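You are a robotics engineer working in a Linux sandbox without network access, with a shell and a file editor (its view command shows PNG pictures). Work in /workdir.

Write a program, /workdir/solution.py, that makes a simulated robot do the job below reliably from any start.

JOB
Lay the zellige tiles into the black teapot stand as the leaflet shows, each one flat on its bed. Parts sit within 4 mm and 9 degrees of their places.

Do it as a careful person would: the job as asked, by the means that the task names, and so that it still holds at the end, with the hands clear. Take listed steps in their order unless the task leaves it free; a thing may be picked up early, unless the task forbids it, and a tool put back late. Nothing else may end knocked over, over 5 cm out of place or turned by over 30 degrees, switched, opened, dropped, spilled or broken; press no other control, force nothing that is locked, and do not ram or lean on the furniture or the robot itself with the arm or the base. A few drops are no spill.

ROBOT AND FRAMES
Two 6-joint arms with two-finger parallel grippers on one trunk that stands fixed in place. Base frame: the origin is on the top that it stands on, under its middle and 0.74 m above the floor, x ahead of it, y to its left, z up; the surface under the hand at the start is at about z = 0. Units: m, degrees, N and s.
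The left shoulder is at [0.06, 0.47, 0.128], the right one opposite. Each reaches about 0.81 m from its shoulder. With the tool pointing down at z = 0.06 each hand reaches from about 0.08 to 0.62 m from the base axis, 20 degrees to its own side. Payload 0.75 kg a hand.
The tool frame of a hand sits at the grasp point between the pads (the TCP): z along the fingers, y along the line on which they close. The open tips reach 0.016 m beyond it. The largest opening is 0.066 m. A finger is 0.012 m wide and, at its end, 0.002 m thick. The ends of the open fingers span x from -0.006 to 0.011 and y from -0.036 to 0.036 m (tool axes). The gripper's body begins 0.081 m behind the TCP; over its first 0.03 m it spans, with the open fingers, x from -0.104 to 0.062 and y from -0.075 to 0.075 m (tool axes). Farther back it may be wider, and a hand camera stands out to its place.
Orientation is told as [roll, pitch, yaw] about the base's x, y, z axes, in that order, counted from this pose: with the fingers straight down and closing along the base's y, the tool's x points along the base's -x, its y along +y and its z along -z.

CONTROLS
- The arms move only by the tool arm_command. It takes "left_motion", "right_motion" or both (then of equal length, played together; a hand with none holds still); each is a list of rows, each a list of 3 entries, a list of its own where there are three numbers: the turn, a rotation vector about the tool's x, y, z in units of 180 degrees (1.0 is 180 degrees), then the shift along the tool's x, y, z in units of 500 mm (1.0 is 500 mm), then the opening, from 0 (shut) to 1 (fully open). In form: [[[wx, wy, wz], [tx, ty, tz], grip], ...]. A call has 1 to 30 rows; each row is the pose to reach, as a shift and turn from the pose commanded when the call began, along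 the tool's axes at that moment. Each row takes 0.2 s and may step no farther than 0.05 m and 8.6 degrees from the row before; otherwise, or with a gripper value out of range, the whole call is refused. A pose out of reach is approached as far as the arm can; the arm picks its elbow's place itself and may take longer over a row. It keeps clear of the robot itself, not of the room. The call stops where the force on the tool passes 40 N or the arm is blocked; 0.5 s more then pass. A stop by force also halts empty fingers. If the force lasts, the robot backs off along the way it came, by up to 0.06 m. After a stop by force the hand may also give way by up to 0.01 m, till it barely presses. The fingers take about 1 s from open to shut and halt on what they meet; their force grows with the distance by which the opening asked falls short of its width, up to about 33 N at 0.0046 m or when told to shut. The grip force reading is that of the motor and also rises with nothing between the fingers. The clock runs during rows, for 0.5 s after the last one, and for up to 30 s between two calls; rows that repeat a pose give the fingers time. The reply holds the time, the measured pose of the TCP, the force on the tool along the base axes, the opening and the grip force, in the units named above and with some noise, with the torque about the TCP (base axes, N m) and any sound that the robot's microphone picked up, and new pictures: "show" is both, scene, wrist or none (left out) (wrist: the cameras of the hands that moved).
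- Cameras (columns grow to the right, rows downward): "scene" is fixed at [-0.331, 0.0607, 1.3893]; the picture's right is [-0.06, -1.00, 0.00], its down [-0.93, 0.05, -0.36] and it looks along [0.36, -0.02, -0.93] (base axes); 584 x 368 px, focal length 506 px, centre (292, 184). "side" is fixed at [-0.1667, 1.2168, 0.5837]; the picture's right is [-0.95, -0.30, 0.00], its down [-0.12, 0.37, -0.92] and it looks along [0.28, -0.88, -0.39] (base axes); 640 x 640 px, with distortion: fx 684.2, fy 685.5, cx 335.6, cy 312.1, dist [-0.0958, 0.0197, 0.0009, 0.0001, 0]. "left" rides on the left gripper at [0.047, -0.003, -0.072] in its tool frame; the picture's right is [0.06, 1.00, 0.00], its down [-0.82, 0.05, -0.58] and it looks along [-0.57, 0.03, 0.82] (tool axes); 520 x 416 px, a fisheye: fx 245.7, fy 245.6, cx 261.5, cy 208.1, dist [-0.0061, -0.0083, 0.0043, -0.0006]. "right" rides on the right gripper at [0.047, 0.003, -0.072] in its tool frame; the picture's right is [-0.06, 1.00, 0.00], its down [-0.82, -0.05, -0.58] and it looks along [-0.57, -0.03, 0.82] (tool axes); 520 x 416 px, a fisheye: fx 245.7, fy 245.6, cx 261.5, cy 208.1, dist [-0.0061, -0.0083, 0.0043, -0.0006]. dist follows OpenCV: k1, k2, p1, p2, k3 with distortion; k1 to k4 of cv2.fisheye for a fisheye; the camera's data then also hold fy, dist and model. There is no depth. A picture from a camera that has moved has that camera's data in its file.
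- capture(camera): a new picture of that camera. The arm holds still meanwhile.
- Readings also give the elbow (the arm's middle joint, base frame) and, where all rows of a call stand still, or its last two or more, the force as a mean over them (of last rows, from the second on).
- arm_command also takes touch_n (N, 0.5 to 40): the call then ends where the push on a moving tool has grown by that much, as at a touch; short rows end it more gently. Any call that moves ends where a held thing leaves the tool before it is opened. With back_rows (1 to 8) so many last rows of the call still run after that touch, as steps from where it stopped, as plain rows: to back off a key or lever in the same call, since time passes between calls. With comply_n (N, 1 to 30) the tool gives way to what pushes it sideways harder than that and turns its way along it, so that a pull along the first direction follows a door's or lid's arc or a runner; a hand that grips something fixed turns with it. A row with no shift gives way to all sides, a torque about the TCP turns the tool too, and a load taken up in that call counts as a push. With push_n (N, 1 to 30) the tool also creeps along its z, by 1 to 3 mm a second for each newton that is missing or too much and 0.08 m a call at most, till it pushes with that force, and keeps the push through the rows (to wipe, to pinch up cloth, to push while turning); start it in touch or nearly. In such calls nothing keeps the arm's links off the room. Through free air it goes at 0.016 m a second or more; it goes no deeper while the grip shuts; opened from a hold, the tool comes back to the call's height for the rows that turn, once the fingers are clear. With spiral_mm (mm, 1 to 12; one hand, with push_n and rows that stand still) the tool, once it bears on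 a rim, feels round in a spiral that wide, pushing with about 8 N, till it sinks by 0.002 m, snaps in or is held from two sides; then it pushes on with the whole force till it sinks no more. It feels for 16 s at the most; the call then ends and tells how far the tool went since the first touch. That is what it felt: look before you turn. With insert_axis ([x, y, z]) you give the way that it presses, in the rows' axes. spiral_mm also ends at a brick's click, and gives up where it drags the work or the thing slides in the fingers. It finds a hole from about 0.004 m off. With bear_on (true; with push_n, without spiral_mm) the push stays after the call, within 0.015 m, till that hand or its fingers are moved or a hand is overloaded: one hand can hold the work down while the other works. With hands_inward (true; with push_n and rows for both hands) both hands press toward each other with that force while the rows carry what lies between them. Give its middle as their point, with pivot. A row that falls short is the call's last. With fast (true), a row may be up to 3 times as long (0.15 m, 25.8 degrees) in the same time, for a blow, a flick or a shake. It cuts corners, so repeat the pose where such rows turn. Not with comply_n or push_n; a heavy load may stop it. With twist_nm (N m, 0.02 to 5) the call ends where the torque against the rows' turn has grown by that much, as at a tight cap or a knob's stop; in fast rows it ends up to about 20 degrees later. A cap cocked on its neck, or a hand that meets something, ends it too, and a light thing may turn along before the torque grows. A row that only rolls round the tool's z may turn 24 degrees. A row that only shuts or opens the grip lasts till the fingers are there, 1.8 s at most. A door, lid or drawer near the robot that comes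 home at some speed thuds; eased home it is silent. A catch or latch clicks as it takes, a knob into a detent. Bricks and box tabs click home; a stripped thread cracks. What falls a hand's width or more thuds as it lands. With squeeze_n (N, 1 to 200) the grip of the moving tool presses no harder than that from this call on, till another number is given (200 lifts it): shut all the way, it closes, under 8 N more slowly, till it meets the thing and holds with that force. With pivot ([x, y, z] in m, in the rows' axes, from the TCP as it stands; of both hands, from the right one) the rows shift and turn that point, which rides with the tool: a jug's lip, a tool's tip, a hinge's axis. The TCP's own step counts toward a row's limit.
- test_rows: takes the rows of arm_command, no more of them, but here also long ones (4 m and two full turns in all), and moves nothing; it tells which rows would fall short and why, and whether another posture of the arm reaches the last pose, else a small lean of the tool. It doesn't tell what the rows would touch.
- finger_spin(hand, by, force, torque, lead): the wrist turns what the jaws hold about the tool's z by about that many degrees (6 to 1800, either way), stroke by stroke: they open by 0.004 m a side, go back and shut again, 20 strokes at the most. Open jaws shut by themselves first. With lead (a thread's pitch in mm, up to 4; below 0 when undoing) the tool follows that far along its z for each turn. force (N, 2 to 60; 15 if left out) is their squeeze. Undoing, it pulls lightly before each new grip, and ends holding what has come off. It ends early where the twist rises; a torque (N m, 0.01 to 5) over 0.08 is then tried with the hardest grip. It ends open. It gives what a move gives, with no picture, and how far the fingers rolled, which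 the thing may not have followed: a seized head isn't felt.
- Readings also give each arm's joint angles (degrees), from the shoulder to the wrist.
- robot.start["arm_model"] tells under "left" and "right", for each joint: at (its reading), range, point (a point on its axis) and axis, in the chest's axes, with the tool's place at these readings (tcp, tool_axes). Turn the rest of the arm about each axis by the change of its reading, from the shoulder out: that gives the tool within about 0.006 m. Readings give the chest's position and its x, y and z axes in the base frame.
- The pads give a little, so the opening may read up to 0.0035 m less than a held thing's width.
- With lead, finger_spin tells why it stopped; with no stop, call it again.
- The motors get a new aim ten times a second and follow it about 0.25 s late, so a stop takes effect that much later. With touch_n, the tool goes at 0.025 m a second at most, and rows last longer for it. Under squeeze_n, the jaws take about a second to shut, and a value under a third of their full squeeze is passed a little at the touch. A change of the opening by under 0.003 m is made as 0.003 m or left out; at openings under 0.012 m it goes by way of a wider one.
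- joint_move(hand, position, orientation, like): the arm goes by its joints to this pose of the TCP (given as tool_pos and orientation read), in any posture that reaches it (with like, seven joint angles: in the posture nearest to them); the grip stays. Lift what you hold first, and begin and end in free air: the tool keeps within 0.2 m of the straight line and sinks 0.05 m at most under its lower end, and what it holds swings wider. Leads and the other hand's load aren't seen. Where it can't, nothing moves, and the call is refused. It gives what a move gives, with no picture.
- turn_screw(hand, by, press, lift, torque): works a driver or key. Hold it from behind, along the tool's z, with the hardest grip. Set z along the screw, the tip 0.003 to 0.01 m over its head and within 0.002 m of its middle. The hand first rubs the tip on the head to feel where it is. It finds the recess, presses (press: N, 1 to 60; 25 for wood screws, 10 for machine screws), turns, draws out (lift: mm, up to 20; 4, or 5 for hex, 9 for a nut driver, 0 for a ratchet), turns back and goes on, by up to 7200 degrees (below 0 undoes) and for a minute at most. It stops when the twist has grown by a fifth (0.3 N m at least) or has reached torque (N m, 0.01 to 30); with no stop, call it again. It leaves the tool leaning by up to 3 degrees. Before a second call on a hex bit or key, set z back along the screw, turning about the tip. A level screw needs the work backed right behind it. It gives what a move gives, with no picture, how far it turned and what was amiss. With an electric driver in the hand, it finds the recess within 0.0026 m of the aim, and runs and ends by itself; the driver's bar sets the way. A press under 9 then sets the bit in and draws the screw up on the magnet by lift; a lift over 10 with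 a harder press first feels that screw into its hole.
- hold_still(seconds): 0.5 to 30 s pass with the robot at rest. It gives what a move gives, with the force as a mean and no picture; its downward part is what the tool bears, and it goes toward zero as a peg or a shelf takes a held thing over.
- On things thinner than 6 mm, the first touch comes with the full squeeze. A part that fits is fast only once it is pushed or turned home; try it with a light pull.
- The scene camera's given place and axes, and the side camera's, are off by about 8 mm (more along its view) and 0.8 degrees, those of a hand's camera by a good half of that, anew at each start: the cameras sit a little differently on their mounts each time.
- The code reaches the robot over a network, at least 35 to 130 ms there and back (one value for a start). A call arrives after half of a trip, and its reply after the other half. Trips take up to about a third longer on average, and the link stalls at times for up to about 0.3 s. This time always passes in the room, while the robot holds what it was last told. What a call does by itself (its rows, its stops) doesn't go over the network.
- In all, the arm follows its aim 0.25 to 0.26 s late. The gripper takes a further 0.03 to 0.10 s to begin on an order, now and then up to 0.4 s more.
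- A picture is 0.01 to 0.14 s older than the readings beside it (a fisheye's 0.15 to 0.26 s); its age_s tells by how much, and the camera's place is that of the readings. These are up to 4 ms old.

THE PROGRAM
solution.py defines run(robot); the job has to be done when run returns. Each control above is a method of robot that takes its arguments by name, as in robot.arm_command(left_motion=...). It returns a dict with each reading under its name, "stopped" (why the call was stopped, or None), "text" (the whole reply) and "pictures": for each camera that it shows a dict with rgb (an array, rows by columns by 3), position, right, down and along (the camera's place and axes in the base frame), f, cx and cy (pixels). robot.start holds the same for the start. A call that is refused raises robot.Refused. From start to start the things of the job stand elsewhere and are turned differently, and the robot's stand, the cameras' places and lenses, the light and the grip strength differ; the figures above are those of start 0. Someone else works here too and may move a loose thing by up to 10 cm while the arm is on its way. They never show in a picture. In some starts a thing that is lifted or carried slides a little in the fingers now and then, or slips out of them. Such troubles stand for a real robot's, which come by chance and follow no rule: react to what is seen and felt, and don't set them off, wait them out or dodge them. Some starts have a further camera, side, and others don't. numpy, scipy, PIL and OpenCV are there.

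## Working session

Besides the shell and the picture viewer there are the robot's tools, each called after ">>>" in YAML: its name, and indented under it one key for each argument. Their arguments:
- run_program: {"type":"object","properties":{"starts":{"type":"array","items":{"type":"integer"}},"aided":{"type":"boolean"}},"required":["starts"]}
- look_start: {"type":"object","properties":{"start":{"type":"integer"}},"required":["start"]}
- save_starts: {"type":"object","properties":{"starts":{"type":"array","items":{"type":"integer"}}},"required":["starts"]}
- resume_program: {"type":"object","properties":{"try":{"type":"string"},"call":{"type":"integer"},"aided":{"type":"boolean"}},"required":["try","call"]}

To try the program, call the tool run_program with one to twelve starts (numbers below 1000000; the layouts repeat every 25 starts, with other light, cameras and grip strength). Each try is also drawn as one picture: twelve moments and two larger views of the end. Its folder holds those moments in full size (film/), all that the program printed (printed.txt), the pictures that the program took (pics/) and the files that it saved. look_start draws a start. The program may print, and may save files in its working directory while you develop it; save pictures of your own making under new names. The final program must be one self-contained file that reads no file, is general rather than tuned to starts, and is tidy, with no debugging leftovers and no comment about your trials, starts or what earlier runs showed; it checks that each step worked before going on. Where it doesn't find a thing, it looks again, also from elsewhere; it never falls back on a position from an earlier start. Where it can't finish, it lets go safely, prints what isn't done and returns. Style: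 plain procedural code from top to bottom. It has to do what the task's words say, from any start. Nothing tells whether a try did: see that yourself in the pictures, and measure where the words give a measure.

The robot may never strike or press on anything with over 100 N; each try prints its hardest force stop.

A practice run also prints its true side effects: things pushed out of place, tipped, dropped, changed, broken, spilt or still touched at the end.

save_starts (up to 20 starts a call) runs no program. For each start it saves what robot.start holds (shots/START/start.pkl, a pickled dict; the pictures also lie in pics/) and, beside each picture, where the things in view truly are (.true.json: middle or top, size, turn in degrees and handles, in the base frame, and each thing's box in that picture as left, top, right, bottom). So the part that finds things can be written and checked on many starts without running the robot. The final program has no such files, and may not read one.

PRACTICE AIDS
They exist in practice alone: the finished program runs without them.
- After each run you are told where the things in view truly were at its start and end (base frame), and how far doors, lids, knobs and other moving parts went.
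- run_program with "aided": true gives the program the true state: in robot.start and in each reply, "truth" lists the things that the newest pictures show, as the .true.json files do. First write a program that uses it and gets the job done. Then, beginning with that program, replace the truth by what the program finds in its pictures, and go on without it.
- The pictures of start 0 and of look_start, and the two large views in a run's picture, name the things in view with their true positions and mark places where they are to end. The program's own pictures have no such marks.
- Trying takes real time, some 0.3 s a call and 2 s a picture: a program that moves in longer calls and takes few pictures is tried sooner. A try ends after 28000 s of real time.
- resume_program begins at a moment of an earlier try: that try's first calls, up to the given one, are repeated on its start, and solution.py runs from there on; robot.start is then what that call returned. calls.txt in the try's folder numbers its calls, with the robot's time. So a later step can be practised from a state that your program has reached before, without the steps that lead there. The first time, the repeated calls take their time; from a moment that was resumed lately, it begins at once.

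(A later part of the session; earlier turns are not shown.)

```bash
cd /workdir/dev; cat p6_tiles.py p7_plan.py p8_check.py
```

```text
# ---------------------------------------------------------------- finding the loose tiles

CELL = 1.5 * MM
# Where the fingertips go for a survey (x, y on the arm's own side) and the way the camera faces; the later rounds are for what is missing.
SURVEYS = [[(0.28, 0.1, -90), (0.28, 0.31, -90), (0.28, 0.52, -90)],
           [(0.4, 0.25, 0), (0.14, 0.2, -160), (0.42, 0.5, 20), (0.22, 0.56, 150), (0.25, 0.0, -60)]]


def glazes(rgb, seen):
    """Which cells of a map have the colour of each kind of tile, which are bright as with glare, and which show wood."""
    r, g, b = np.moveaxis(np.log(rgb + 8), -1, 0)
    usual = np.median(rgb[seen & (b - r <= np.percentile((b - r)[seen], 60))], 0)
    filled = np.where((seen & (rgb[..., 0] > 0.45 * usual[0]))[..., None], rgb, usual).astype(np.uint8)
    wood = np.log(cv2.resize(cv2.medianBlur(filled[::4, ::4].copy(), 15), rgb.shape[1::-1]) + 8.0)
    more_r, more_g, more_b = np.moveaxis(np.log(rgb + 8) - wood, -1, 0)
    greener, paler = more_g - (more_r + more_b) / 2, more_b - more_r
    masks = {"star": (greener > 0.11) & (paler < -0.1) & (more_r > 0),
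             "blue": (b - g > 0.1) & (more_b > -0.3),
             "green": (greener > 0.11) & (paler > 0.3) & (more_g > -0.6)}
    masks["white"] = (more_b > 0.42) & (paler > 0.12) & ~masks["blue"] & ~masks["green"]
    return {kind: mask & seen for kind, mask in masks.items()}, (more_g > 0.27) & seen, (np.abs(paler) < 0.22) & (np.abs(greener) < 0.12) & seen


def stencil(kind, yaw, side_shift):
    """Plus where a map shows a tile's glaze, top and side, and minus in a band around that."""
    inside = np.zeros((57, 57), np.uint8)
    outline = apply(flat(0, 0, 0, yaw), at_height(OUTLINE[kind], 0))[:, :2]
    for share in (-0.5, 0, 0.5):
        cv2.fillPoly(inside, [np.round(((outline + share * side_shift) / CELL + 28) * 8).astype(np.int32)], 1, shift=3)
    band = cv2.dilate(inside, cv2.getStructuringElement(cv2.MORPH_ELLIPSE, (7, 7))) - inside
    return ((inside - 1.0 * band) / inside.sum()).astype(np.float32)


def fit_tile(view, kind, pose, spread, reaches):
    return fit_pose([view], lambda _, eye: tile_edges(kind, eye), pose, spread, reaches)


def fit_lying(view, kind, pose, slack, height_slack=1.5 * MM):
    """Fits a tile that lies flat, from a pose that may be off by the slack."""
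    reach = max(slack * view.focal[0] / np.linalg.norm(pose[:3, 3] - view.pose[:3, 3]), 2.5)
    return fit_tile(view, kind, pose, [2 * slack, 2 * slack, height_slack, 0.5 * DEG, 0.5 * DEG, 10 * DEG], np.geomspace(reach, 1.5, 4))


def spot_tiles(view, z, centre, half, allowed):
    """The tiles that lie with their tops at a height, in a window and there only where allowed(places) says so."""
    rgb, seen, places = top_view(view, centre, (half, half), CELL, z)
    masks, bright, wood = glazes(rgb, seen)
    eye, tiles, open_ground = view.pose[:3, 3], [], allowed(places)
    for kind, coloured in masks.items():
        area = cv2.contourArea((OUTLINE[kind] / CELL).astype(np.float32))
        mask = coloured if kind == "white" else coloured | bright & (cv2.dilate(np.uint8(coloured), np.ones((25, 25))) > 0)
        votes = np.pad(np.float32(2.0 * mask - seen), 60)
        _, labels, boxes, middles = cv2.connectedComponentsWithStats(np.uint8(mask & open_ground))
        for (left, top, width, height, size), middle, colour in zip(boxes, middles, np.bincount(labels[coloured & open_ground])):
            if colour < 0.2 * area or not 0.5 * area < size < 4 * area:
                continue
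            side_shift = (eye[:2] - places[int(middle[1]), int(middle[0])]) * GLAZE / (eye[2] - z)
            window = votes[top + 32:top + height + 88, left + 32:left + width + 88].copy()
            yaws = np.arange(0, SYMMETRY[kind], 7.5 * DEG)
            stencils = [stencil(kind, yaw, side_shift) for yaw in yaws]
            for _ in range(int(size / area / 1.8) + 1):
                scores = np.array([cv2.matchTemplate(window, s, cv2.TM_CCORR) for s in stencils])
                turn, row, col = np.unravel_index(np.argmax(scores), scores.shape)
                window[row:row + 57, col:col + 57][stencils[turn] > 0] = -1
                if scores.max() < 0.7:
                    break
                place = places[top + row, left + col] - side_shift / 2
                flips = (0, np.pi) if SYMMETRY[kind] > np.pi else (0,)
                fit = best_fit(fit_lying(view, kind, flat(*place, z, yaws[turn] + flip), 3 * MM) for flip in flips)
                around = np.abs(np.linalg.norm(places[::3, ::3] - place, axis=-1) - 40 * MM) < 5 * MM
                if fit.share > 0.55 and fit.count > 30 and wood[::3, ::3][around].sum() > 0.3 * seen[::3, ::3][around].sum():
                    tiles.append(SimpleNamespace(kind=kind, pose=fit.pose, seen_from=np.linalg.norm(fit.pose[:3, 3] - eye)))
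    return tiles


def cover_leaflet(world, view):
    half = LEAFLET_WIDTH / 2 + 10 * MM
    cover(view, apply(world.leaflet, leaflet_points([half, half, -half, -half], [0, LEAFLET_HEIGHT, LEAFLET_HEIGHT, 0])), 1)


def note_tiles(world, view):
    """Brings the list of loose tiles up to date with a picture."""
    def on_table(places):
        near = np.linalg.norm(places - eye[:2], axis=-1) < 1.15 * eye[2]
        beside_stand = np.linalg.norm(places - world.stand[:2, 3], axis=-1) > STAND_RADIUS
        return near & beside_stand & (np.abs(places[..., 0] - 0.27) < 0.45) & (np.abs(places[..., 1]) < 0.78)

    eye = view.pose[:3, 3]
    cover_leaflet(world, view)
    found = spot_tiles(view, THICK, eye[:2], 1.2 * eye[2], on_table)
    for tile in found:
        same = [old for old in world.loose if gap(old.pose, tile.pose) < (25 if old.kind == tile.kind else 12) * MM]
        if all(tile.seen_from < 1.3 * old.seen_from for old in same):
            world.loose = [old for old in world.loose if not any(old is other for other in same)] + [tile]
    return found

# ---------------------------------------------------------------- choosing tile, arm, grip and slot

# Slots by kind, in the stand's frame: distance from the middle and direction.
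SLOTS = {"star": [(0.0, 0.0)],
         "blue": [(47.3 * MM, (0.5 + k) * EIGHTH) for k in (0, 2, 4, 6)],
         "green": [(47.3 * MM, (0.5 + k) * EIGHTH) for k in (1, 3, 5, 7)],
         "white": [(58.5 * MM, k * EIGHTH) for k in range(8)]}
# Grips as (turn of the hand, width, place along the tile, depth below its top). The fingers take the star by two notches and
# the others by two parallel sides; a diamond high up, because its neighbours leave no room for a finger.
PETAL_GRIPS = [(yaw, 21.9 * MM, -2 * MM, 9 * MM) for yaw in (0, np.pi)]
GRIPS = {"star": [((k + 0.5) * EIGHTH, 49.7 * MM, 0, 10 * MM) for k in range(8)], "blue": PETAL_GRIPS, "green": PETAL_GRIPS,
         "white": [(k * EIGHTH / 2, 19.8 * MM, 0, 6 * MM) for k in (1, -1, 7, -7)]}
# Grips by the two ends, which only serve to fetch a tile out of a tight spot.
END_GRIPS = {kind: [(yaw, np.ptp(outline[:, 0]), 0, 9 * MM) for yaw in (np.pi / 2, -np.pi / 2) if kind != "star"] for kind, outline in OUTLINE.items()}
TILTS = sorted(itertools.product(np.array([0, -10, 10, -22, 22, -32, 32]) * DEG, np.array([0, -10, 10, -20, 20]) * DEG), key=np.linalg.norm)
HOVER, FINGER_ROOM, DETOUR = 42 * MM, 7.5 * MM, 7


def slot_pose(slot, outward=0.0, bottom=BED_Z):
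    return flat(*polar(slot[0] + outward, slot[1]), bottom + THICK, slot[1])


def grip_pose(grip, pitch=0.0, lean=0.0):
    """The tool's pose in the frame of the tile that it takes."""
    yaw, _, along, depth = grip
    x, y = polar(-depth / 2 * np.tan(pitch), yaw)
    return pointing_down(along + x, y, 3 * MM * abs(np.sin(pitch)) - depth, yaw, pitch, lean)


def strain(world, arm, T, width):
    """How awkward it is for the arm to work at a pose and just above it; infinite where it cannot."""
    above = shifted(T, z=HOVER if tips_of(T)[2] < THICK else 30 * MM)
    if not (in_range(arm, above) and in_range(arm, T)):
        return np.inf
    opening, q = min(width + 2 * FINGER_ROOM, FULL_OPENING), joints_for(arm, above)
    room = min(clearance(world, T, opening), clearance(world, above, opening))
    if room < 0:
        return np.inf
    failures = sum(6 * np.exp(-np.sum(turn_of(inv(T) @ old) ** 2) / (15 * DEG) ** 2)
                   for other, old in world.failed if other is arm and np.linalg.norm(tips_of(old) - tips_of(T)) < 15 * MM)
    return failures + 12 * max(0, 1 - room / (24 * MM)) ** 2 + max(0, 1.5 - q[2] / (25 * DEG)) + 0.4 * (q[5] / np.pi) ** 2


def crowding(world, tile, T, width):
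    """How much the stand and the other tiles are in the way of the open fingers."""
    reach = width / 2 + FINGER_ROOM + 3.5 * MM
    fingers = apply(T, [FINGERTIPS + (x, y, 0) for x in (-5 * MM, 5 * MM) for y in (-reach, reach)])
    rooms = [-cv2.pointPolygonTest(np.float32(OUTLINE[other.kind]), tuple(point[:2]), True)
             for other in world.loose if other is not tile and gap(other.pose, T) < 0.1 for point in apply(inv(other.pose), fingers)]
    rooms += list(np.linalg.norm(fingers[:, :2] - world.stand[:2, 3], axis=1) - STAND_RADIUS - 5 * MM)
    return 8 * np.clip(1 - min(rooms) / (6 * MM), 0, 3)


def best_slot(world, arm, kind, in_tile, width):
    """The free slot that the arm serves best with the tool at this pose in the tile's frame: strain, slot, and the tile's turn in it."""
    return min((strain(world, arm, world.stand @ slot_pose(slot) @ flat(0, 0, 0, turn) @ in_tile, width), slot, turn)
               for slot in SLOTS[kind] if slot not in world.laid for turn in np.arange(0, 2 * np.pi - 0.01, SYMMETRY[kind]))


def best_stopover(world, arm):
    """A free place on the table from which one of the arms can take the held tile on to a slot."""
    kind, in_tile = arm.load.kind, inv(arm.load.pose)
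    onward = [(other, grip, min(best_slot(world, other, kind, grip_pose(grip), grip[1])[0], 20)) for other in world.arms for grip in GRIPS[kind][:4]]
    best = (np.inf, None)
    for x, y in itertools.product(np.arange(0.08, 0.52, 0.03), np.arange(-0.54, 0.55, 0.03)):
        place = flat(x, y, THICK, 0)
        room = min([gap(place, world.stand) - 0.085] + [gap(place, tile.pose) for tile in world.loose])
        for pose in (flat(x, y, THICK, yaw) for yaw in np.arange(8) * EIGHTH):
            cost = 40 * max(0, 0.085 - room) + gap(place, tool_pose(arm)) + gap(place, world.stand)
            if room > 62 * MM and cost < best[0]:
                cost += strain(world, arm, pose @ in_tile, arm.load.width)
                if cost < best[0]:
                    cost += min(last + min(strain(world, other, pose @ grip_pose(grip), grip[1]), 20) for other, grip, last in onward)
                    best = min(best, (cost, pose), key=lambda option: option[0])
    return best[1]


def plan(world, kind):
    """The easiest next tile of a kind, with the arm and the grip to take it by, and whether it can go straight to a slot."""
    best = None
    for (pitch, lean), arm, grip in itertools.product(TILTS, world.arms, GRIPS[kind] + END_GRIPS[kind]):
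        by_ends, in_tile, onward = grip not in GRIPS[kind], grip_pose(grip, pitch, lean), None
        for tile in (tile for tile in world.loose if tile.kind == kind and not (by_ends and lean)):
            cost = 8 * abs(pitch) + 25 * abs(lean) + 3 * by_ends + gap(tool_pose(arm), tile.pose)
            if best is None or cost < best.cost:
                cost += strain(world, arm, tile.pose @ in_tile, grip[1])
            if cost < (best.cost if best else np.inf):
                if onward is None and (by_ends or lean or abs(pitch) > 12 * DEG):
                    onward = DETOUR
                elif onward is None:
                    onward = min(best_slot(world, arm, kind, in_tile, grip[1])[0] + 6 * abs(pitch), DETOUR)
                cost += onward + crowding(world, tile, tile.pose @ in_tile, grip[1])
                if best is None or cost < best.cost:
                    best = SimpleNamespace(cost=cost, arm=arm, tile=tile, width=grip[1], depth=grip[3], in_tile=in_tile,
                                           upright=grip_pose(grip, pitch), direct=onward < DETOUR)
    return best

# ---------------------------------------------------------------- checking the mosaic

def see_stand(world, view, expected, slack):
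    """The stand's pose in a picture, when it is within the slack of where it is expected."""
    spread = [2 * slack, 2 * slack, 1.5 * MM, 0.7 * DEG, 0.7 * DEG, 2 * DEG]
    fit = fit_stand(view, list(world.laid.values()), expected, spread, np.geomspace(slack / (0.5 * MM), 1.5, 5))
    if fit.share < 0.4 or fit.count < 60:
        raise Setback("the stand is not where it was")
    return fit.pose


def from_stand(view, stand):
    """A copy of the view with its camera told in the stand's frame."""
    return SimpleNamespace(**{**vars(view), "pose": inv(stand) @ view.pose})


def fit_among(views, others, kind, pose, spread, reaches):
    """Fits a tile on the stand by those of its edges that the rim and the other tiles leave in sight."""
    def edges_at(pose, eye):
        edges = tile_edges(kind, eye)
        return edges[in_sight(heights, apply(pose, edges[:, :3] + 0.7 * MM * edges[:, 6:9]) + (0, 0, 0.5 * MM), apply(pose, eye))]

    heights = height_map(others)
    return fit_pose(views, edges_at, pose, spread, reaches)


def is_seated(world, views, kind, slot):
    """Whether the tile lies flat on the bed in its slot."""
    others = [tile for other, tile in world.laid.items() if other != slot]
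    spread = [2.5 * MM, 2.5 * MM, 0.7 * MM * len(views), 1 * DEG * len(views), 1 * DEG * len(views), 4 * DEG]
    fit = fit_among(views, others, kind, slot_pose(slot), spread, (5, 3.5, 2.5, 1.5))
    error = twist_of(inv(slot_pose(slot)) @ fit.pose)
    return fit.share > 0.55 and np.hypot(*error[:2]) < 3.8 * MM and error[2] < 2.5 * MM and tilt_of(fit.pose) < 5 * DEG and abs(error[5]) < 8 * DEG


def look_at_stand(world, arm, turn):
    """A picture from above the stand, told in the stand's frame; finds the stand anew if it has been moved."""
    for height in (0.13, 0.25):
        bearing = np.arctan2(*(world.stand[:2, 3] - arm.shoulder[:2])[::-1]) + turn
        travel(world, arm, safely(world, arm, pointing_down(*world.stand[:2, 3], height, bearing)))
        view = look(arm)
        if arm.load:
            view = covered_by_tile(view, arm.load.kind, tool_pose(arm) @ arm.load.pose)
        rough, _ = seek_stand(view, world.stand[:2, 3], (0.15, 0.15))
        laid = list(world.laid.values())
        fit = fit_stand(view, laid, world.stand, [10 * MM] * 3 + [2 * DEG] * 3, (9, 6, 4, 2.5, 1.5))
        if fit.share < 0.45:
            fit = lock_on_stand(view, rough @ flat(0, 0, 0, yaw_of(world.stand)), laid)
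        if fit.share > 0.45 and fit.count > 100:
            if gap(fit.pose, world.stand) > 5 * MM or abs(yaw_of(inv(world.stand) @ fit.pose)) > 3 * DEG:
                world.stand = level(fit.pose, 0)
            return from_stand(view, fit.pose)
    raise Setback("the stand could not be found again")


def inspect(world):
    """Looks at the mosaic from three sides and strikes from the list of laid tiles those that are not seated."""
    arm = min(world.arms, key=lambda arm: np.linalg.norm(world.stand[:2, 3] - arm.shoulder[:2]))
    call_up(world, arm)
    rise(arm)
    arm.grip = 1.0
    views = [look_at_stand(world, arm, turn * DEG) for turn in (-110, 0, 110)]
    world.laid = {slot: tile for slot, tile in world.laid.items() if is_seated(world, views, tile[0], slot)}
    return views
```

```bash
cd /workdir/dev; cat p8_work.py p9_run.py hook.py drops.py t16.py vw.py
```

```text
# ---------------------------------------------------------------- taking and laying a tile

def forget(world, tile):
    world.loose = [other for other in world.loose if other is not tile]


def is_holding(arm, width):
    return -5 * MM < arm.opening - width < 2.5 * MM


def close_on(world, job, goal):
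    """Lowers the open fingers round the tile, shuts them and lifts it."""
    arm = job.arm
    settle(arm, shifted(goal, z=job.depth + 4 * MM), 2.5 * MM, 4.5 * MM)
    settle(arm, goal, 1.8 * MM, 0.7 * MM, 8)
    set_opening(arm, 0)
    if not is_holding(arm, job.width):
        raise Setback(f"the fingers did not close on the {job.tile.kind} tile")
    # The pads centre and square the tile, but leave the errors along them.
    error = twist_of(frame(-FINGERTIPS) @ inv(tool_pose(arm)) @ goal @ frame(FINGERTIPS)) * (1, 0, 1, 0, 1, 0)
    held = frame(FINGERTIPS) @ frame(error[:3], error[3:]) @ frame(-FINGERTIPS) @ inv(job.upright)
    arm.load = SimpleNamespace(kind=job.tile.kind, width=job.width, gripped=held, pose=held)
    rise(arm, max(CRUISE_Z, tips_of(goal)[2] + 25 * MM))


def take(world, job):
    """Takes a tile from the table; tells whether it lay as expected."""
    arm, kind = job.arm, job.tile.kind
    call_up(world, arm)
    rise(arm)
    arm.task = job.tile.pose @ job.in_tile
    arm.grip = min((job.width + 2 * FINGER_ROOM) / FULL_OPENING, 1)
    travel(world, arm, shifted(arm.task, z=HOVER))
    forget(world, job.tile)
    found = note_tiles(world, look(arm))
    tile = next((tile for tile in found if tile.kind == kind and gap(tile.pose, job.tile.pose) < 15 * MM), None)
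    if tile is None:
        raise Setback(f"the {kind} tile is not where it was")
    turn = wrap(yaw_of(tile.pose) - yaw_of(job.tile.pose), SYMMETRY[kind])
    if abs(turn) > 12 * DEG:
        return False
    pose = flat(*tile.pose[:3, 3], yaw_of(job.tile.pose) + turn)
    goal = pose @ job.in_tile
    if not can_reach(arm, [shifted(goal, z=20 * MM), goal] + [shifted(goal, *polar(2.5 * MM, k * np.pi / 2), -4 * MM) for k in range(4)]):
        world.failed.append((arm, arm.task))
        return False
    settle(arm, shifted(goal, z=job.depth + 8 * MM), 2.5 * MM, 3 * MM)
    fit = fit_lying(look(arm), kind, pose, 2.5 * MM, 0.7 * MM)
    if fit.share < 0.45:
        raise Setback(f"the {kind} tile could not be made out")
    forget(world, tile)
    close_on(world, job, level(fit.pose, fit.pose[2, 3]) @ job.in_tile)
    return True


def see_held(view, arm):
    """Brings the tile's pose in the hand up to date, for it may have slid down."""
    load, tool = arm.load, tool_pose(arm)
    if not is_holding(arm, load.width):
        raise Setback(f"the {load.kind} tile left the fingers")
    options = []
    for sink in np.arange(-1, 5) * 1.5 * MM:
        start = shifted(tool @ load.gripped, z=-sink)
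        fit = fit_tile(view, load.kind, start, [2 * MM, 2 * MM, 0.1 * MM, 0.7 * DEG, 0.7 * DEG, 2 * DEG], (5, 3.5, 2.5, 1.5))
        along = (fit.pose[:3, 3] - start[:3, 3]) @ tool[:3, 0]
        options.append((fit.count * np.exp(-(along / (3 * MM)) ** 2) * (0.78 if sink else 1), fit))
    fit = max(options, key=lambda option: option[0])[1]
    if fit.share < 0.4:
        raise Setback(f"the {load.kind} tile sits badly in the fingers")
    load.pose = inv(tool) @ fit.pose


def let_go(arm, margin):
    set_opening(arm, arm.load.width + 2 * margin)
    arm.load = None
    nudge(arm, shifted(tool_pose(arm), z=12 * MM))
    rise(arm)


def put_down(world, arm):
    """Sets the held tile down on a free part of the table."""
    load, place = arm.load, best_stopover(world, arm)
    if place is None:
        raise Setback(f"there is no room to put the {load.kind} tile down")
    arm.task = goal = place @ inv(load.pose)
    travel(world, arm, shifted(goal, z=HOVER + 6 * MM))
    settle(arm, shifted(goal, z=10 * MM), 6 * MM, 3 * MM, 4)
    settle(arm, shifted(goal, z=0.5 * MM), 6 * MM, 1.2 * MM, 4)
    world.loose.append(SimpleNamespace(kind=load.kind, pose=level(tool_pose(arm) @ load.pose, THICK), seen_from=1))
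    let_go(arm, 6 * MM)


def lay(world, arm):
    """Lowers the held tile over the rim, slides it in between its neighbours, and lets it down on the bed."""
    def goal(bottom, outward=0.0, aside=0.0):
        return stand @ slot_pose(slot, outward, bottom) @ flat(0, aside, 0, turn) @ inv(load.pose)

    def look_again(slack):
        view = look(arm)
        see_held(view, arm)
        return see_stand(world, covered_by_tile(view, load.kind, tool_pose(arm) @ load.pose), stand, slack)

    load, stand = arm.load, world.stand
    cost, slot, turn = best_slot(world, arm, load.kind, inv(load.pose), load.width)
    if cost == np.inf:
        return put_down(world, arm)
    entry = {"star": 0, "white": 8 * MM}.get(load.kind, 5 * MM)
    arm.task = goal(BED_Z)
    travel(world, arm, goal(48 * MM, entry))
    stand = look_again(6 * MM)
    settle(arm, goal(39 * MM, entry), 2 * MM, 2.5 * MM)
    settle(arm, goal(29.7 * MM, entry), 2 * MM, 1.5 * MM, 8)
    stand = look_again(2.5 * MM)
    settle(arm, goal(29.3 * MM), 1.2 * MM, 1.5 * MM, 6)
    for outward, aside in np.array([(0, 0), (-1.2, 0), (-0.6, 1.2), (-0.6, -1.2), (1.2, 0)]) * MM:
        stand = look_again(2 * MM)
        settle(arm, goal(28.7 * MM, outward, aside), 0.7 * MM, 1.5 * MM, 8)
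        if load.kind == "white":
            # The diamond falls the last bit, since the inner finger has to stay above the petals.
            lowest_tip = min(apply(inv(stand) @ goal(0), [TIP_FRONT, TIP_REAR])[:, 2])
            stops = [(max(TOP_Z + 1.2 * MM - lowest_tip, BED_Z + 0.7 * MM), 0.9 * MM)]
        else:
            stops = [(22.5 * MM, 2 * MM), (BED_Z + 0.7 * MM, 0.9 * MM)]
        if all(settle(arm, goal(bottom, outward, aside), 1.5 * MM, up, 3)[2] > -2.7 * MM for bottom, up in stops):
            break
        settle(arm, goal(29.3 * MM), 2 * MM, 1.5 * MM, 4)
    else:
        raise Setback(f"the {load.kind} tile does not go down into its slot")
    let_go(arm, 6 * MM if load.kind == "star" else 3 * MM)
    arm.grip = 1.0
    view = look(arm)
    world.laid[slot] = (load.kind, slot_pose(slot))
    if not is_seated(world, [from_stand(view, see_stand(world, view, stand, 3 * MM))], load.kind, slot):
        raise Setback(f"the {load.kind} tile does not seem to be seated")

# ---------------------------------------------------------------- the job

def unaccounted(world, kind):
    return len(SLOTS[kind]) - sum(slot in world.laid for slot in SLOTS[kind]) - sum(tile.kind == kind for tile in world.loose)


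def survey(world, kinds):
    """Looks over the table until every tile of these kinds is known."""
    for stops in SURVEYS:
        for arm in sorted(world.arms, key=lambda arm: -gap(tool_pose(arm), resting_pose(arm))):
            for x, y, yaw in stops:
                goal = pointing_down(x, y * arm.side, 0.28, yaw * DEG * arm.side)
                if any(unaccounted(world, kind) > 0 for kind in kinds) and in_range(arm, goal) and clearance(world, goal) > 20 * MM:
                    call_up(world, arm)
                    rise(arm)
                    arm.grip = 1.0
                    travel(world, arm, goal)
                    note_tiles(world, look(arm))


def recover(world, kind):
    """After a setback: empties the hand, and looks where the tile has got to."""
    arm = max(world.arms, key=lambda arm: gap(tool_pose(arm), resting_pose(arm)))
    spot = tips_of(tool_pose(arm))[:2]
    at_stand = np.linalg.norm(spot - world.stand[:2, 3]) < STAND_RADIUS + 40 * MM
    if arm.task is not None:
        world.failed.append((arm, arm.task))
        arm.task = None
    play(arm, [arm.aim] * 2)
    if arm.load and arm.opening < 5 * MM:
        arm.load = None
    if not arm.load:
        set_opening(arm, min(max(arm.opening + 8 * MM, 20 * MM), FULL_OPENING))
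    with contextlib.suppress(Setback):
        rise(arm, 0.08)
    jump(arm, joints_for(arm, safely(world, arm, pointing_down(*spot, 0.1, yaw_of(tool_pose(arm) @ DOWN)))))
    if arm.load:
        if at_stand:
            look_at_stand(world, arm, 0)
        put_down(world, arm)
    arm.grip = 1.0
    if at_stand:
        inspect(world)
    for turn in (0, 100, -100):
        if kind and unaccounted(world, kind) > 0:
            call_up(world, arm)
            yaw = np.arctan2(*(spot - arm.shoulder[:2])[::-1]) + turn * DEG
            travel(world, arm, safely(world, arm, pointing_down(*spot, 0.18, yaw)))
            note_tiles(world, look(arm))


def next_kind(world):
    return next((kind for kind, slots in SLOTS.items() if any(slot not in world.laid for slot in slots)), None)


def advance(world, kind):
    """Brings one tile of the kind to its slot or nearer to it; tells whether there was one to work on."""
    job = plan(world, kind)
    if job is None:
        world.loose = [tile for tile in world.loose if tile.kind != kind]
        survey(world, [kind])
        return plan(world, kind) is not None
    if take(world, job):
        (lay if job.direct else put_down)(world, job.arm)
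    job.arm.task = None
    return True


def run(robot):
    world = set_up(robot)
    survey(world, SLOTS)
    troubled, setbacks = False, 0
    while setbacks < 12:
        kind = next_kind(world)
        try:
            if troubled:
                recover(world, kind)
                troubled = False
            elif kind is None:
                inspect(world)
                if next_kind(world) is None:
                    break
            elif not advance(world, kind):
                setbacks += 6
        except (Setback, robot.Refused) as setback:
            print(setback)
            troubled, setbacks = True, setbacks + 1
    for arm in world.arms:
        rise(arm)
        travel(world, arm, resting_pose(arm))

# ======== dev hooks
import pickle,time,traceback,io,builtins
np.set_printoptions(precision=1,suppress=True,linewidth=200)
G=SimpleNamespace(log=[],pics=[],world=None,n=0,calls=0,truth=None,sb=[])
def LOG(*a): G.log.append(' '.join(str(x) for x in a))
def print(*a): LOG('PRINT call',G.calls,*a); G.sb.append(' '.join(map(str,a)))
def tw(T): return twist_of(T)*[1000,1000,1000,1/DEG,1/DEG,1/DEG]
def _wrap(name,post=None,pre=None):
    f=globals()[name]
    def g(*a,**k):
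        if pre: pre(*a,**k)
        o=f(*a,**k)
        if post: post(o,*a,**k)
        return o
    globals()[name]=g
def _look(v,arm):
    p=dict(arm.reply['pictures'][arm.name]); p['rgb']=cv2.imencode('.png',np.asarray(p['rgb'],np.uint8))[1]
    w=G.world; v.idx=len(G.pics); v.pose0=v.pose; G.truth=arm.reply.get('truth')
    G.pics.append(dict(pic=p,tool=tool_pose(arm),mount=arm.mount,opening=arm.opening,arm=arm.name,truth=arm.reply.get('truth'),time=arm.reply['time'],fits=[],call=G.calls,
        laid=dict(w.laid) if w else {},stand=w.stand if w else None,leaflet=w.leaflet if w else None,load=(arm.load.kind,arm.load.pose) if arm.load else None))
    LOG(f'  pic {v.idx} call {G.calls} t={arm.reply["time"]:.0f} {arm.name} tips',tips_of(tool_pose(arm))*1000,'open',round(arm.opening*1000,1))
_wrap('look',_look)
class Spy:
    def __init__(s,r): s.r=r; s.start=r.start; s.Refused=r.Refused
    def __getattr__(s,n):
        def f(**k):
            o=getattr(s.r,n)(**k); G.calls+=1
            if o.get('stopped'): LOG('  STOP call',G.calls,o['stopped'],'|',{k:v for k,v in o.items() if 'tool_pos' in k or 'grip_w' in k})
            for key,v in o.items():
                if any(x in key for x in ('sound','heard','microphone','short','reach')) and (n!='test_rows' or 'short' in key): LOG('  NOTE call',G.calls,key,str(v)[:140])
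            return o
        return f
_wrap('fit_offsets',lambda o,w,s:LOG('   offsets miss',np.array(o)) if len(s)>9 else None)
def _su(w,r): G.world=w; LOG('setup',[a.offsets/DEG for a in w.arms],tw(w.stand),tw(w.leaflet))
_wrap('set_up',_su)
_fp=fit_pose
def fit_pose(views,edges_at,pose,*a,**k):
    o=_fp(views,edges_at,pose,*a,**k); G.last=o
    for view in views:
        if G.world is not None and hasattr(view,'idx'):
            e=moved_edges(view.pose0@inv(view.pose)@o.pose,edges_at(o.pose,apply(inv(o.pose),view.pose[:3,3])))[:,:3].astype(np.float32)
            F=G.pics[view.idx]['fits']; F.append(((o.pose,o.share,o.count),e))
    return o
_wrap('survey',lambda o,w,*a:LOG('survey',{k:sum(t.kind==k for t in w.loose) for k in OUTLINE}))
_wrap('plan',lambda j,w,k:LOG('PLAN',k,None if j is None else f'{j.arm.name} cost {j.cost:.1f} {j.tile.pose[:3,3]*1000} yaw {yaw_of(j.tile.pose)/DEG:.0f} w {j.width*1000:.0f} pitch {180-tilt_of(j.upright)/DEG:.0f} lean {np.linalg.norm(turn_of(inv(j.upright)@j.in_tile))/DEG:.0f} direct {j.direct} room {room_from_robot(j.tile.pose@j.in_tile,min(j.width+.015,.066))*1000:.0f}'))
_wrap('take',lambda o,w,j:LOG(' take',o,tw(j.arm.load.pose@j.upright) if o else '',round(j.arm.opening*1000,1)))
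def _h0(v,arm): G.h=arm.load.pose
def _h1(o,v,arm):
    f=[x for x in G.pics[v.idx]['fits'] if np.allclose(x[0][0],tool_pose(arm)@arm.load.pose)][0]; n=len(G.pics[v.idx]['fits']); G.pics[v.idx]['fits']=[f]
    LOG('   held d',tw(frame(-FINGERTIPS)@arm.load.pose@inv(G.h)@frame(FINGERTIPS)),f'{f[0][1]:.2f} n{n}','tile',(tool_pose(arm)@arm.load.pose)[:3,3]*1000)
_wrap('see_held',_h1,_h0)
_wrap('see_stand',lambda o,w,v,e,s:LOG('   stand d',tw(inv(e)@o),round(G.last.share,2),round(G.last.count)))
_wrap('look_at_stand',lambda o,w,*a:LOG('   look_at_stand',tw(w.stand),round(G.last.share,2),round(G.last.count)))
_wrap('best_stopover',lambda o,*a:LOG(' stopover',None if o is None else tw(o)))
_wrap('recover',None,lambda *a:LOG('RECOVER'))
_wrap('inspect',lambda o,w:LOG('INSPECTED',len(w.laid),truth_errors(G.truth) if G.truth else ''))
_st=settle
def settle(arm,goal,across,up,*a):
    c=G.calls; o=_st(arm,goal,across,up,*a); LOG('    settle z',round(tips_of(goal)[2]*1000,1),is_near(tool_pose(arm),goal,1.7*across,1.7*up),G.calls-c,o*[1000,1000,1000,1/DEG,1/DEG,1/DEG],'F',arm.reply[arm.name+'_force']); return o
def truth_errors(tr,only=None):
    st=[t for t in tr if 'stand' in t['name']]
    if not st: return
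    S=flat(*st[0]['centre'][:2],0,yaw_of(G.world.stand)+wrap(st[0]['yaw']*DEG-yaw_of(G.world.stand),EIGHTH)); out=[]
    for t in tr:
        if 'tile' not in t['name']: continue
        P=inv(S)@flat(*t['centre'],t['yaw']*DEG)
        if np.hypot(*P[:2,3])>0.12: continue
        k={'star':'star','peta':'blue','diam':'white'}[t['name'][:4]]
        sl=min(SLOTS[k]+(SLOTS['green'] if k=='blue' else []),key=lambda s:gap(slot_pose(s),P)); E=inv(slot_pose(sl))@P
        if only is None or only==sl: out.append(f"{t['name'][0]}({E[0,3]*1000:.1f},{E[1,3]*1000:.1f},{wrap(yaw_of(E),SYMMETRY[k])/DEG:.0f}d,z{t['centre'][2]*1000:.0f},t{t['tilt']})")
    return ' '.join(out)
_wrap('is_seated',lambda o,w,vs,kind,slot:LOG(' SEATED',len(vs),o,kind,round(slot[1]/DEG),tw(inv(slot_pose(slot))@G.last.pose),f'{G.last.share:.2f} {G.last.count:.0f}',truth_errors(G.truth,slot) if G.truth else ''))
_run=run
def run(robot):
    t0=time.process_time()
    try: _run(Spy(robot))
    except BaseException: LOG(traceback.format_exc()); builtins.print(traceback.format_exc()[-400:])
    finally:
        open('log.txt','w').write('\n'.join(G.log)+'\n'); pickle.dump(G.pics,open('pics.pkl','wb'))
        builtins.print('laid',len(G.world.laid) if G.world else None,'cpu',round(time.process_time()-t0),'setbacks',len(G.sb))

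# ======== dev: drop data
def drop_at(world,arm,goal,rng):
    """carries the load through goal and opens there"""
    here=tool_pose(arm); way=goal[:2,3]-here[:2,3]; way/=np.linalg.norm(way)
    still=rng.random()<0.3
    if still: travel(world,arm,goal); arm.grip=min(1,(arm.load.width+0.014)/0.066); play(arm,[arm.aim]*3)
    else:
        travel(world,arm,shifted(goal,*(-0.09*way)))
        aims=rows_between(arm,arm.aim,aim_for(arm,joints_for(arm,shifted(goal,*(0.05*way)))),32*MM)
        rows=as_rows(arm,aims); k=max(0,round(len(aims)*0.09/0.14)-1)
        for r in rows[arm.name+'_motion'][k:]: r[2]=min(1,(arm.load.width+0.014)/0.066)
        arm.grip=r[2]
        take_readings(arm,arm.robot.arm_command(**rows)); arm.aim=aims[-1]
        if arm.reply['stopped']: arm.aim=arm.q-(arm.lag_rising+arm.lag_falling)/2
    arm.load=None; rise(arm,0.1); jump(arm,arm.aim)
def _run(robot):
    world=set_up(robot); survey(world,SLOTS)
    rng=np.random.default_rng(int(abs(robot.start['left_tool_pos'][0]*1e4+robot.start['right_tool_pos'][1]*1e5)))
    n=int(rng.choice([0,1,3,5,6,7,9,9,10,11,12])); LOG('STAGE',n)
    for _ in range(40):
        if len(world.laid)>=n: break
        try: advance(world,next_kind(world))
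        except Setback as e:
            print(e)
            with contextlib.suppress(Setback): recover(world,next_kind(world))
    spots=[];done=0
    for _ in range(12):
        if done>=6: break
        try:
            kinds=[k for k in SLOTS if any(t.kind==k for t in world.loose)]
            kind=kinds[0] if done==0 else kinds[min(len(kinds)-1,int(rng.integers(0,3)))]
            job=plan(world,kind)
            if job is None or not take(world,job): continue
            arm=job.arm; load=arm.load
            for _ in range(200):
                if rng.random()<0.25:
                    free=[s for s in SLOTS[kind] if s not in world.laid]; slot=free[rng.integers(len(free))]
                    goal=world.stand@slot_pose(slot,8*MM*rng.random(),48*MM)@flat(0,0,0,rng.normal()*.1)@inv(load.pose)
                else:
                    p=world.stand[:2,3]+polar(0.12*np.sqrt(rng.random()),rng.random()*6.28)
                    goal=flat(*p,0.066+0.015*rng.random(),rng.random()*6.28)@inv(load.pose)
                p=tips_of(goal)[:2]
                if all(np.linalg.norm(p-s)>0.06 for s in spots) and strain(world,arm,goal,load.width)<2: break
            spots.append(p); drop_at(world,arm,goal,rng); done+=1; arm.grip=1.0
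            i0=len(G.pics)
            for turn in (-135,-45,45,135):
                yaw=np.arctan2(*(p-arm.shoulder[:2])[::-1])+turn*DEG
                travel(world,arm,safely(world,arm,pointing_down(*(p-polar(0.04,yaw)),0.12,yaw))); look(arm)
            G.pics[-1]['drop']=dict(kind=kind,spot=p,first=i0,loose=[(t.kind,t.pose) for t in world.loose])
            LOG('DROP',kind,p*1000,i0,[(t['name'],t['centre'],t['tilt']) for t in G.truth if 'tile' in t['name'] and np.linalg.norm(np.array(t['centre'][:2])-p)<0.06 and (t['tilt']>2 or abs(t['centre'][2]-.025)>.001)])
        except Setback as e:
            print(e)
            for arm in world.arms: arm.grip=1.0; arm.load=None; rise(arm,.1); jump(arm,arm.aim)
from dl import *
# lists the drops with their true outcome
def drops(pat='02[13]*'):
    out=[]
    for d in sorted(glob.glob('../runs/'+pat)):
        P=pickle.load(open(d+'/pics.pkl','rb')); earlier=[]
        for i,g in enumerate(P):
            if 'drop' not in g: continue
            D=g['drop']; j=D['first']
            def tiles(k): return [t for t in P[k]['truth'] if 'tile' in t['name']]
            before=[t for k in range(j) for t in tiles(k)]
            now={tuple(t['centre']):t for k in range(j,i+1) for t in tiles(k)}
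            new=[t for t in now.values() if min(np.linalg.norm(np.subtract(t['centre'],b['centre'])) for b in before)>0.0025 and np.linalg.norm(np.array(t['centre'][:2])-D['spot'])<0.12]
            out.append((d[8:],j,P[j:i+1],D,new[0] if new else None,list(earlier)))
            earlier.append((D['kind'],new[0] if new else None))
    return out
if __name__=='__main__':
    L=drops(); pickle.dump(L,open('drops.pkl','wb'))
    for n,(d,j,V,D,t,_) in enumerate(L):
        S=V[0]['stand']
        print(n,d,j,D['kind'],len(V[0]['laid']),'r_drop',round(1000*np.linalg.norm(D['spot']-S[:2,3])),None if t is None else f"r {1000*np.linalg.norm(np.array(t['centre'][:2])-S[:2,3]):.0f} moved {1000*np.linalg.norm(np.array(t['centre'][:2])-D['spot']):.0f} z {t['centre'][2]*1000:.0f} tilt {t['tilt']}")
"""vw.py run:idx[,idx..] ...  [-c crop] shows pictures with the last fits drawn"""
from dl import *
args=[a for a in sys.argv[1:] if a[0]!='-']; crop='-c' in sys.argv; raw='-r' in sys.argv
ims=[]
for a in args:
    r,ii=a.split(':'); d=glob.glob(f'../runs/{r}')[0]; P=pickle.load(open(d+'/pics.pkl','rb'))
    for i in map(int,ii.split(',')):
        g=P[i]; p=dict(g['pic']); p['rgb']=cv2.imdecode(p['rgb'],1)
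        v=make_view(p,g['tool']@g['mount']); cover_fingers(v,g['tool'],g['opening'])
        sc=3 if crop else 1.2
        im=draw(v,[],sc)
        for k,(o,e) in enumerate([] if raw else g['fits'][-2:]): draw(v,e,sc,im,[(0,0,255),(255,0,255)][k])
        if crop: im=im[90*3:290*3,160*3:360*3].copy()
        cv2.putText(im,f"{r} {i%len(P)} "+' '.join(f'{o[1]:.2f}/{o[2]:.0f}' for o,e in g['fits'][-3:]),(3,20),0,.55,(0,255,255),1)
        ims.append(im)
sheet(ims,min(len(ims),2 if len(ims)<=4 else 3))
```

View /workdir/start0/pics/000_side.png

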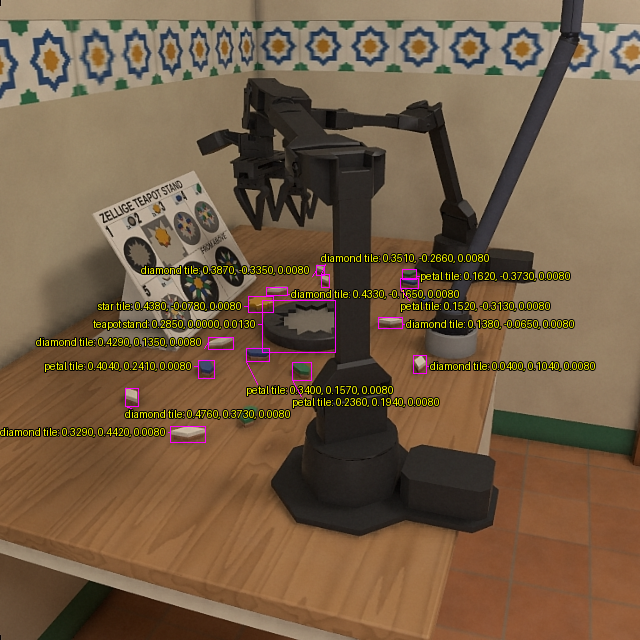

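```bash
cd /workdir; for d in runs/020_*; do echo $d; grep INSPECTED $d/log.txt | tail -1; done; cat dev/dl.py dev/t17.py; cd dev; python3 t16.py
```

```text
runs/020_start1
INSPECTED 17 s(0.0,0.0,-1d,z25,t0) p(-0.8,-0.8,-0d,z25,t0) d(1.0,0.1,-1d,z25,t0) d(-1.2,-1.9,0d,z25,t0) p(-0.5,-1.2,1d,z25,t0) d(-0.5,-2.1,-1d,z25,t0) d(-2.5,-0.4,0d,z25,t0) d(0.6,-0.1,0d,z25,t0) p(1.4,-0.6,-0d,z25,t0) d(0.6,-0.1,0d,z25,t0) p(1.9,0.1,1d,z25,t0) d(2.7,0.7,0d,z25,t0) d(1.7,-0.7,0d,z25,t0) p(0.1,0.1,-0d,z25,t0) p(-1.7,-0.4,-0d,z25,t0)
runs/020_start10
INSPECTED 17 s(0.0,0.0,1d,z25,t0) p(-1.4,2.5,0d,z25,t0) d(-2.0,0.9,1d,z25,t0) d(0.7,-0.2,-1d,z25,t0) p(1.7,0.4,-2d,z25,t0) d(-0.2,0.2,0d,z25,t0) d(-0.2,0.2,-0d,z25,t0) d(0.7,1.2,0d,z25,t0) p(-1.3,-0.6,-0d,z25,t0) d(-0.7,-0.5,-1d,z25,t0) p(-1.4,2.5,-0d,z25,t0) d(1.6,1.6,0d,z25,t0) d(-0.7,-0.5,-0d,z25,t0) p(-0.3,-0.6,0d,z25,t0) p(-1.3,-0.3,0d,z25,t0)
runs/020_start11
INSPECTED 17 s(0.1,-1.0,0d,z25,t0) p(-0.2,-0.2,1d,z25,t0) d(-0.3,0.1,-1d,z25,t0) d(-0.2,-0.9,0d,z25,t0) p(0.1,-0.1,-1d,z25,t0) d(0.6,1.2,0d,z25,t0) d(-0.2,-0.6,0d,z25,t0) d(0.3,1.6,0d,z25,t0) p(-1.7,-1.0,-0d,z25,t0) d(0.4,0.2,0d,z25,t0) p(-0.2,3.0,1d,z25,t0) d(0.4,0.2,-1d,z25,t0) d(0.7,0.2,0d,z25,t0) p(0.6,-1.0,-0d,z25,t0) p(-1.1,0.1,-2d,z25,t0)
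runs/020_start13
INSPECTED 0 s(-91.9,68.9,-20d,z25,t52)
runs/020_start14
INSPECTED 17 s(-0.2,-1.0,1d,z25,t0) p(1.0,-0.4,1d,z25,t0) d(0.2,1.8,1d,z25,t0) d(-1.4,-0.9,1d,z25,t0) p(0.4,0.7,1d,z25,t0) d(-1.4,0.1,1d,z25,t0) d(0.7,-0.3,1d,z25,t0) d(0.6,-1.0,0d,z25,t0) p(-0.2,-1.4,-0d,z25,t0) d(-1.4,0.1,1d,z25,t0) p(-1.3,-0.1,0d,z25,t0) d(-1.1,1.5,2d,z25,t0) d(0.5,-1.3,1d,z25,t0) p(0.4,0.7,2d,z25,t0) p(-0.1,1.6,1d,z25,t0)
runs/020_start15
INSPECTED 17 s(0.0,1.0,0d,z25,t0) p(-1.1,-0.7,-0d,z25,t0) d(0.9,-0.0,1d,z25,t0) d(-0.5,0.0,0d,z25,t0) p(-0.1,1.1,1d,z25,t0) d(-0.5,0.0,-1d,z25,t0) d(-0.5,0.0,0d,z25,t0) d(0.9,0.0,-1d,z25,t0) p(0.2,0.2,1d,z25,t0) d(0.5,1.0,-1d,z25,t0) p(1.2,-0.6,0d,z25,t0) d(0.5,1.0,0d,z25,t0) d(1.6,0.7,-2d,z25,t0) p(-1.6,-0.6,-0d,z25,t0) p(0.8,-1.5,-1d,z25,t0)
runs/020_start16
INSPECTED 17 s(0.0,0.0,0d,z25,t0) p(0.6,0.2,2d,z25,t0) d(-1.4,-2.0,-2d,z25,t0) d(-0.2,-0.1,0d,z25,t0) p(-0.2,-0.6,-0d,z25,t0) d(-0.2,-0.4,-1d,z25,t0) d(-0.3,-1.1,-1d,z25,t0) d(0.7,1.6,-1d,z25,t0) p(-0.5,0.3,-1d,z25,t0) d(-1.7,-0.3,-1d,z25,t0) p(0.6,0.2,-0d,z25,t0) d(1.8,-1.4,0d,z25,t0) d(0.8,-0.2,0d,z25,t0) p(-0.2,-0.6,-0d,z25,t0) p(-0.8,-0.2,-1d,z25,t0)
runs/020_start3
INSPECTED 17 s(-1.2,2.6,0d,z25,t0) p(0.1,0.5,0d,z25,t0) d(0.2,1.0,-1d,z25,t0) d(1.1,1.8,0d,z25,t0) p(0.7,1.3,1d,z25,t0) d(-2.6,-0.3,2d,z25,t0) d(0.0,-1.0,2d,z25,t0) d(-0.2,1.2,1d,z25,t0) p(-1.3,-0.8,1d,z25,t0) d(1.5,0.4,1d,z25,t0) p(1.5,0.6,1d,z25,t0) d(0.2,1.0,1d,z25,t0) d(0.0,-1.0,0d,z25,t0) p(-1.3,0.2,1d,z25,t0) p(-0.6,-0.2,0d,z25,t0)
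runs/020_start4
INSPECTED 17 s(1.0,0.0,-1d,z25,t0) p(-0.3,1.1,0d,z25,t0) d(-0.5,1.0,0d,z25,t0) d(0.2,0.7,0d,z25,t0) p(-0.7,-0.2,0d,z25,t0) d(-1.5,1.0,0d,z25,t0) d(1.6,0.7,0d,z25,t0) d(0.2,-0.7,0d,z25,t0) p(0.4,2.4,1d,z25,t0) d(0.2,-0.7,1d,z25,t0) p(0.6,0.7,0d,z25,t0) d(-1.5,0.0,0d,z25,t0) d(0.5,0.0,1d,z25,t0) p(1.5,-0.3,1d,z25,t0) p(-0.1,-1.1,-0d,z25,t0)
runs/020_start6
INSPECTED 17 s(-0.0,0.0,1d,z25,t0) p(-1.6,1.4,1d,z25,t0) d(-0.5,1.0,0d,z25,t0) d(-1.2,1.7,0d,z25,t0) p(-0.2,2.0,1d,z25,t0) d(-0.5,0.0,0d,z25,t0) d(-0.5,1.0,1d,z25,t0) d(0.2,0.3,1d,z25,t0) p(0.6,0.1,1d,z25,t0) d(-0.5,-0.4,2d,z25,t0) p(0.2,0.6,0d,z25,t0) d(-0.5,1.0,-2d,z25,t0) d(-0.5,1.0,1d,z25,t0) p(-1.6,0.2,0d,z25,t0) p(-1.1,0.1,-0d,z25,t0)
runs/020_start8
runs/020_start9
INSPECTED 17 s(0.0,0.0,0d,z25,t0) p(1.5,0.3,0d,z25,t0) d(0.2,0.7,1d,z25,t0) d(-0.5,1.0,-1d,z25,t0) p(-0.7,-0.2,-0d,z25,t0) d(-0.5,0.0,0d,z25,t0) d(0.2,-0.7,1d,z25,t0) d(1.6,0.7,-1d,z25,t0) p(-0.7,-0.2,1d,z25,t0) d(-0.5,0.0,-1d,z25,t0) p(-0.8,2.4,1d,z25,t0) d(0.5,0.0,1d,z25,t0) d(-0.5,0.0,0d,z25,t0) p(-0.1,1.1,1d,z25,t0) p(-2.0,-0.4,-1d,z25,t0)
import pickle, json, time, sys, os
_d=os.path.dirname(os.path.abspath(__file__))
import glob
for _f in sorted(glob.glob(_d+'/p[0-9]_*.py')): exec(compile(open(_f).read(),_f,'exec'))
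np.set_printoptions(precision=2,suppress=True,linewidth=200)
import kin
def draw(view,edges_world,sc=2,im=None,col=(0,0,255),gam=.7):
    if im is None:
        im=cv2.resize(view.rgb[:,:,::-1],None,fx=sc,fy=sc,interpolation=cv2.INTER_CUBIC); im=(255*(np.clip(im,0,255)/255.)**gam).astype(np.uint8)
        m=cv2.resize(view.clear,None,fx=sc,fy=sc,interpolation=cv2.INTER_NEAREST)
        cs,_=cv2.findContours(m,cv2.RETR_LIST,cv2.CHAIN_APPROX_NONE); cv2.drawContours(im,cs,-1,(255,255,0),1)
    if len(edges_world):
        for u in project(view,edges_world[:,:3]):
            cv2.circle(im,tuple(int(round(v)) for v in (u+.5)*sc-.5),1 if sc>2 else 0,col,-1)
    return im
def sheet(ims,cols,name='v.png'):
    H=max(i.shape[0] for i in ims);W=max(i.shape[1] for i in ims)
    ims=[np.pad(i,((0,H-i.shape[0]),(0,W-i.shape[1]),(0,0))) for i in ims]
    while len(ims)%cols: ims.append(np.zeros_like(ims[0]))
    cv2.imwrite(_d+'/'+name,np.vstack([np.hstack(ims[i:i+cols]) for i in range(0,len(ims),cols)]))
def scatter(xs,ys,xr,yr,title='',cs=None,W=330,H=330,grid=(.5,.5)):
    im=np.full((H,W,3),255,np.uint8); X=lambda x:int((x-xr[0])/(xr[1]-xr[0])*W); Y=lambda y:int(H-(y-yr[0])/(yr[1]-yr[0])*H)
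    for g in np.arange(np.ceil(xr[0]/grid[0])*grid[0],xr[1],grid[0]): cv2.line(im,(X(g),0),(X(g),H),(120,)*3 if abs(g)<1e-6 else (225,)*3)
    for g in np.arange(np.ceil(yr[0]/grid[1])*grid[1],yr[1],grid[1]): cv2.line(im,(0,Y(g)),(W,Y(g)),(120,)*3 if abs(g)<1e-6 else (225,)*3)
    pal=[(200,0,0),(0,0,220),(0,150,0),(0,160,200),(160,0,160)]
    for i,(x,y) in enumerate(zip(xs,ys)): cv2.circle(im,(X(x),Y(y)),2,pal[0 if cs is None else int(cs[i])%5],-1)
    cv2.putText(im,title,(3,14),0,.5,(0,0,0),1); cv2.rectangle(im,(0,0),(W-1,H-1),0); return im
from dl import *
L=pickle.load(open('drops.pkl','rb')); ims=[]
for n in map(int,sys.argv[1].split(',')):
    d,j,V,D,t,_=L[n]
    for g in V[:4]:
        p=dict(g['pic']); p['rgb']=cv2.imdecode(p['rgb'],1); v=make_view(p,g['tool']@g['mount'])
        u=project(v,t['centre']).astype(int); im=cv2.getRectSubPix(p['rgb'][:,:,::-1].copy(),(100,100),(float(u[0]),float(u[1])))
        im=cv2.resize(im,None,fx=1.55,fy=1.55,interpolation=cv2.INTER_CUBIC); cv2.putText(im,f"{n} t{t['tilt']}",(2,12),0,.45,(0,255,255),1); ims.append(im)
sheet(ims,8)
0 021_start36 41 white 1 r_drop 100 r 94 moved 36 z 34 tilt 0
1 021_start38 88 white 9 r_drop 103 r 138 moved 35 z 8 tilt 180
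2 021_start38 96 white 9 r_drop 100 r 114 moved 14 z 8 tilt 0
3 021_start38 102 white 9 r_drop 93 r 102 moved 10 z 34 tilt 0
4 021_start42 27 blue 1 r_drop 94 None
5 021_start42 36 white 1 r_drop 116 r 139 moved 23 z 8 tilt 0
6 021_start42 44 white 1 r_drop 97 r 62 moved 36 z 32 tilt 20
7 023_start26 84 white 10 r_drop 62 r 72 moved 9 z 30 tilt 52
8 023_start26 90 white 10 r_drop 41 r 26 moved 15 z 41 tilt 0
9 023_start26 96 white 10 r_drop 106 r 151 moved 48 z 8 tilt 180
10 023_start26 102 white 10 r_drop 95 r 159 moved 76 z 8 tilt 0
11 023_start26 110 white 10 r_drop 88 r 83 moved 5 z 34 tilt 0
12 023_start26 116 white 10 r_drop 65 r 76 moved 11 z 34 tilt 0
13 023_start27 28 star 0 r_drop 4 r 9 moved 6 z 25 tilt 0
14 023_start27 34 white 0 r_drop 95 r 97 moved 17 z 34 tilt 0
15 023_start27 40 white 0 r_drop 62 r 79 moved 27 z 34 tilt 0
16 023_start27 46 green 0 r_drop 72 None
17 023_start27 52 blue 0 r_drop 114 r 124 moved 11 z 8 tilt 0
18 023_start27 58 blue 0 r_drop 101 r 116 moved 16 z 21 tilt 90
19 023_start30 96 white 10 r_drop 90 r 137 moved 47 z 10 tilt 90
20 023_start30 102 white 10 r_drop 64 r 53 moved 22 z 41 tilt 0
21 023_start30 108 white 10 r_drop 119 r 138 moved 22 z 8 tilt 0
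22 023_start30 114 white 10 r_drop 108 r 149 moved 55 z 8 tilt 180
23 023_start30 120 white 10 r_drop 119 r 187 moved 69 z 10 tilt 90
24 023_start31 81 white 9 r_drop 95 r 102 moved 7 z 34 tilt 0
25 023_start34 86 white 9 r_drop 51 r 43 moved 8 z 41 tilt 0
26 023_start34 92 white 9 r_drop 115 r 121 moved 27 z 10 tilt 90
27 023_start34 98 white 9 r_drop 116 r 140 moved 38 z 8 tilt 180
28 023_start34 104 white 9 r_drop 74 r 76 moved 3 z 36 tilt 90
29 023_start34 110 white 9 r_drop 86 r 96 moved 9 z 34 tilt 0
30 023_start34 118 white 9 r_drop 107 r 93 moved 15 z 34 tilt 0
31 023_start43 74 green 7 r_drop 78 r 117 moved 39 z 8 tilt 0
32 023_start43 80 white 7 r_drop 75 r 84 moved 16 z 34 tilt 0
33 023_start43 86 white 7 r_drop 60 r 70 moved 12 z 34 tilt 0
34 023_start43 92 green 7 r_drop 117 r 119 moved 57 z 11 tilt 90
35 023_start43 98 white 7 r_drop 43 r 60 moved 21 z 34 tilt 47
36 023_start43 104 white 7 r_drop 105 r 97 moved 16 z 34 tilt 0
```

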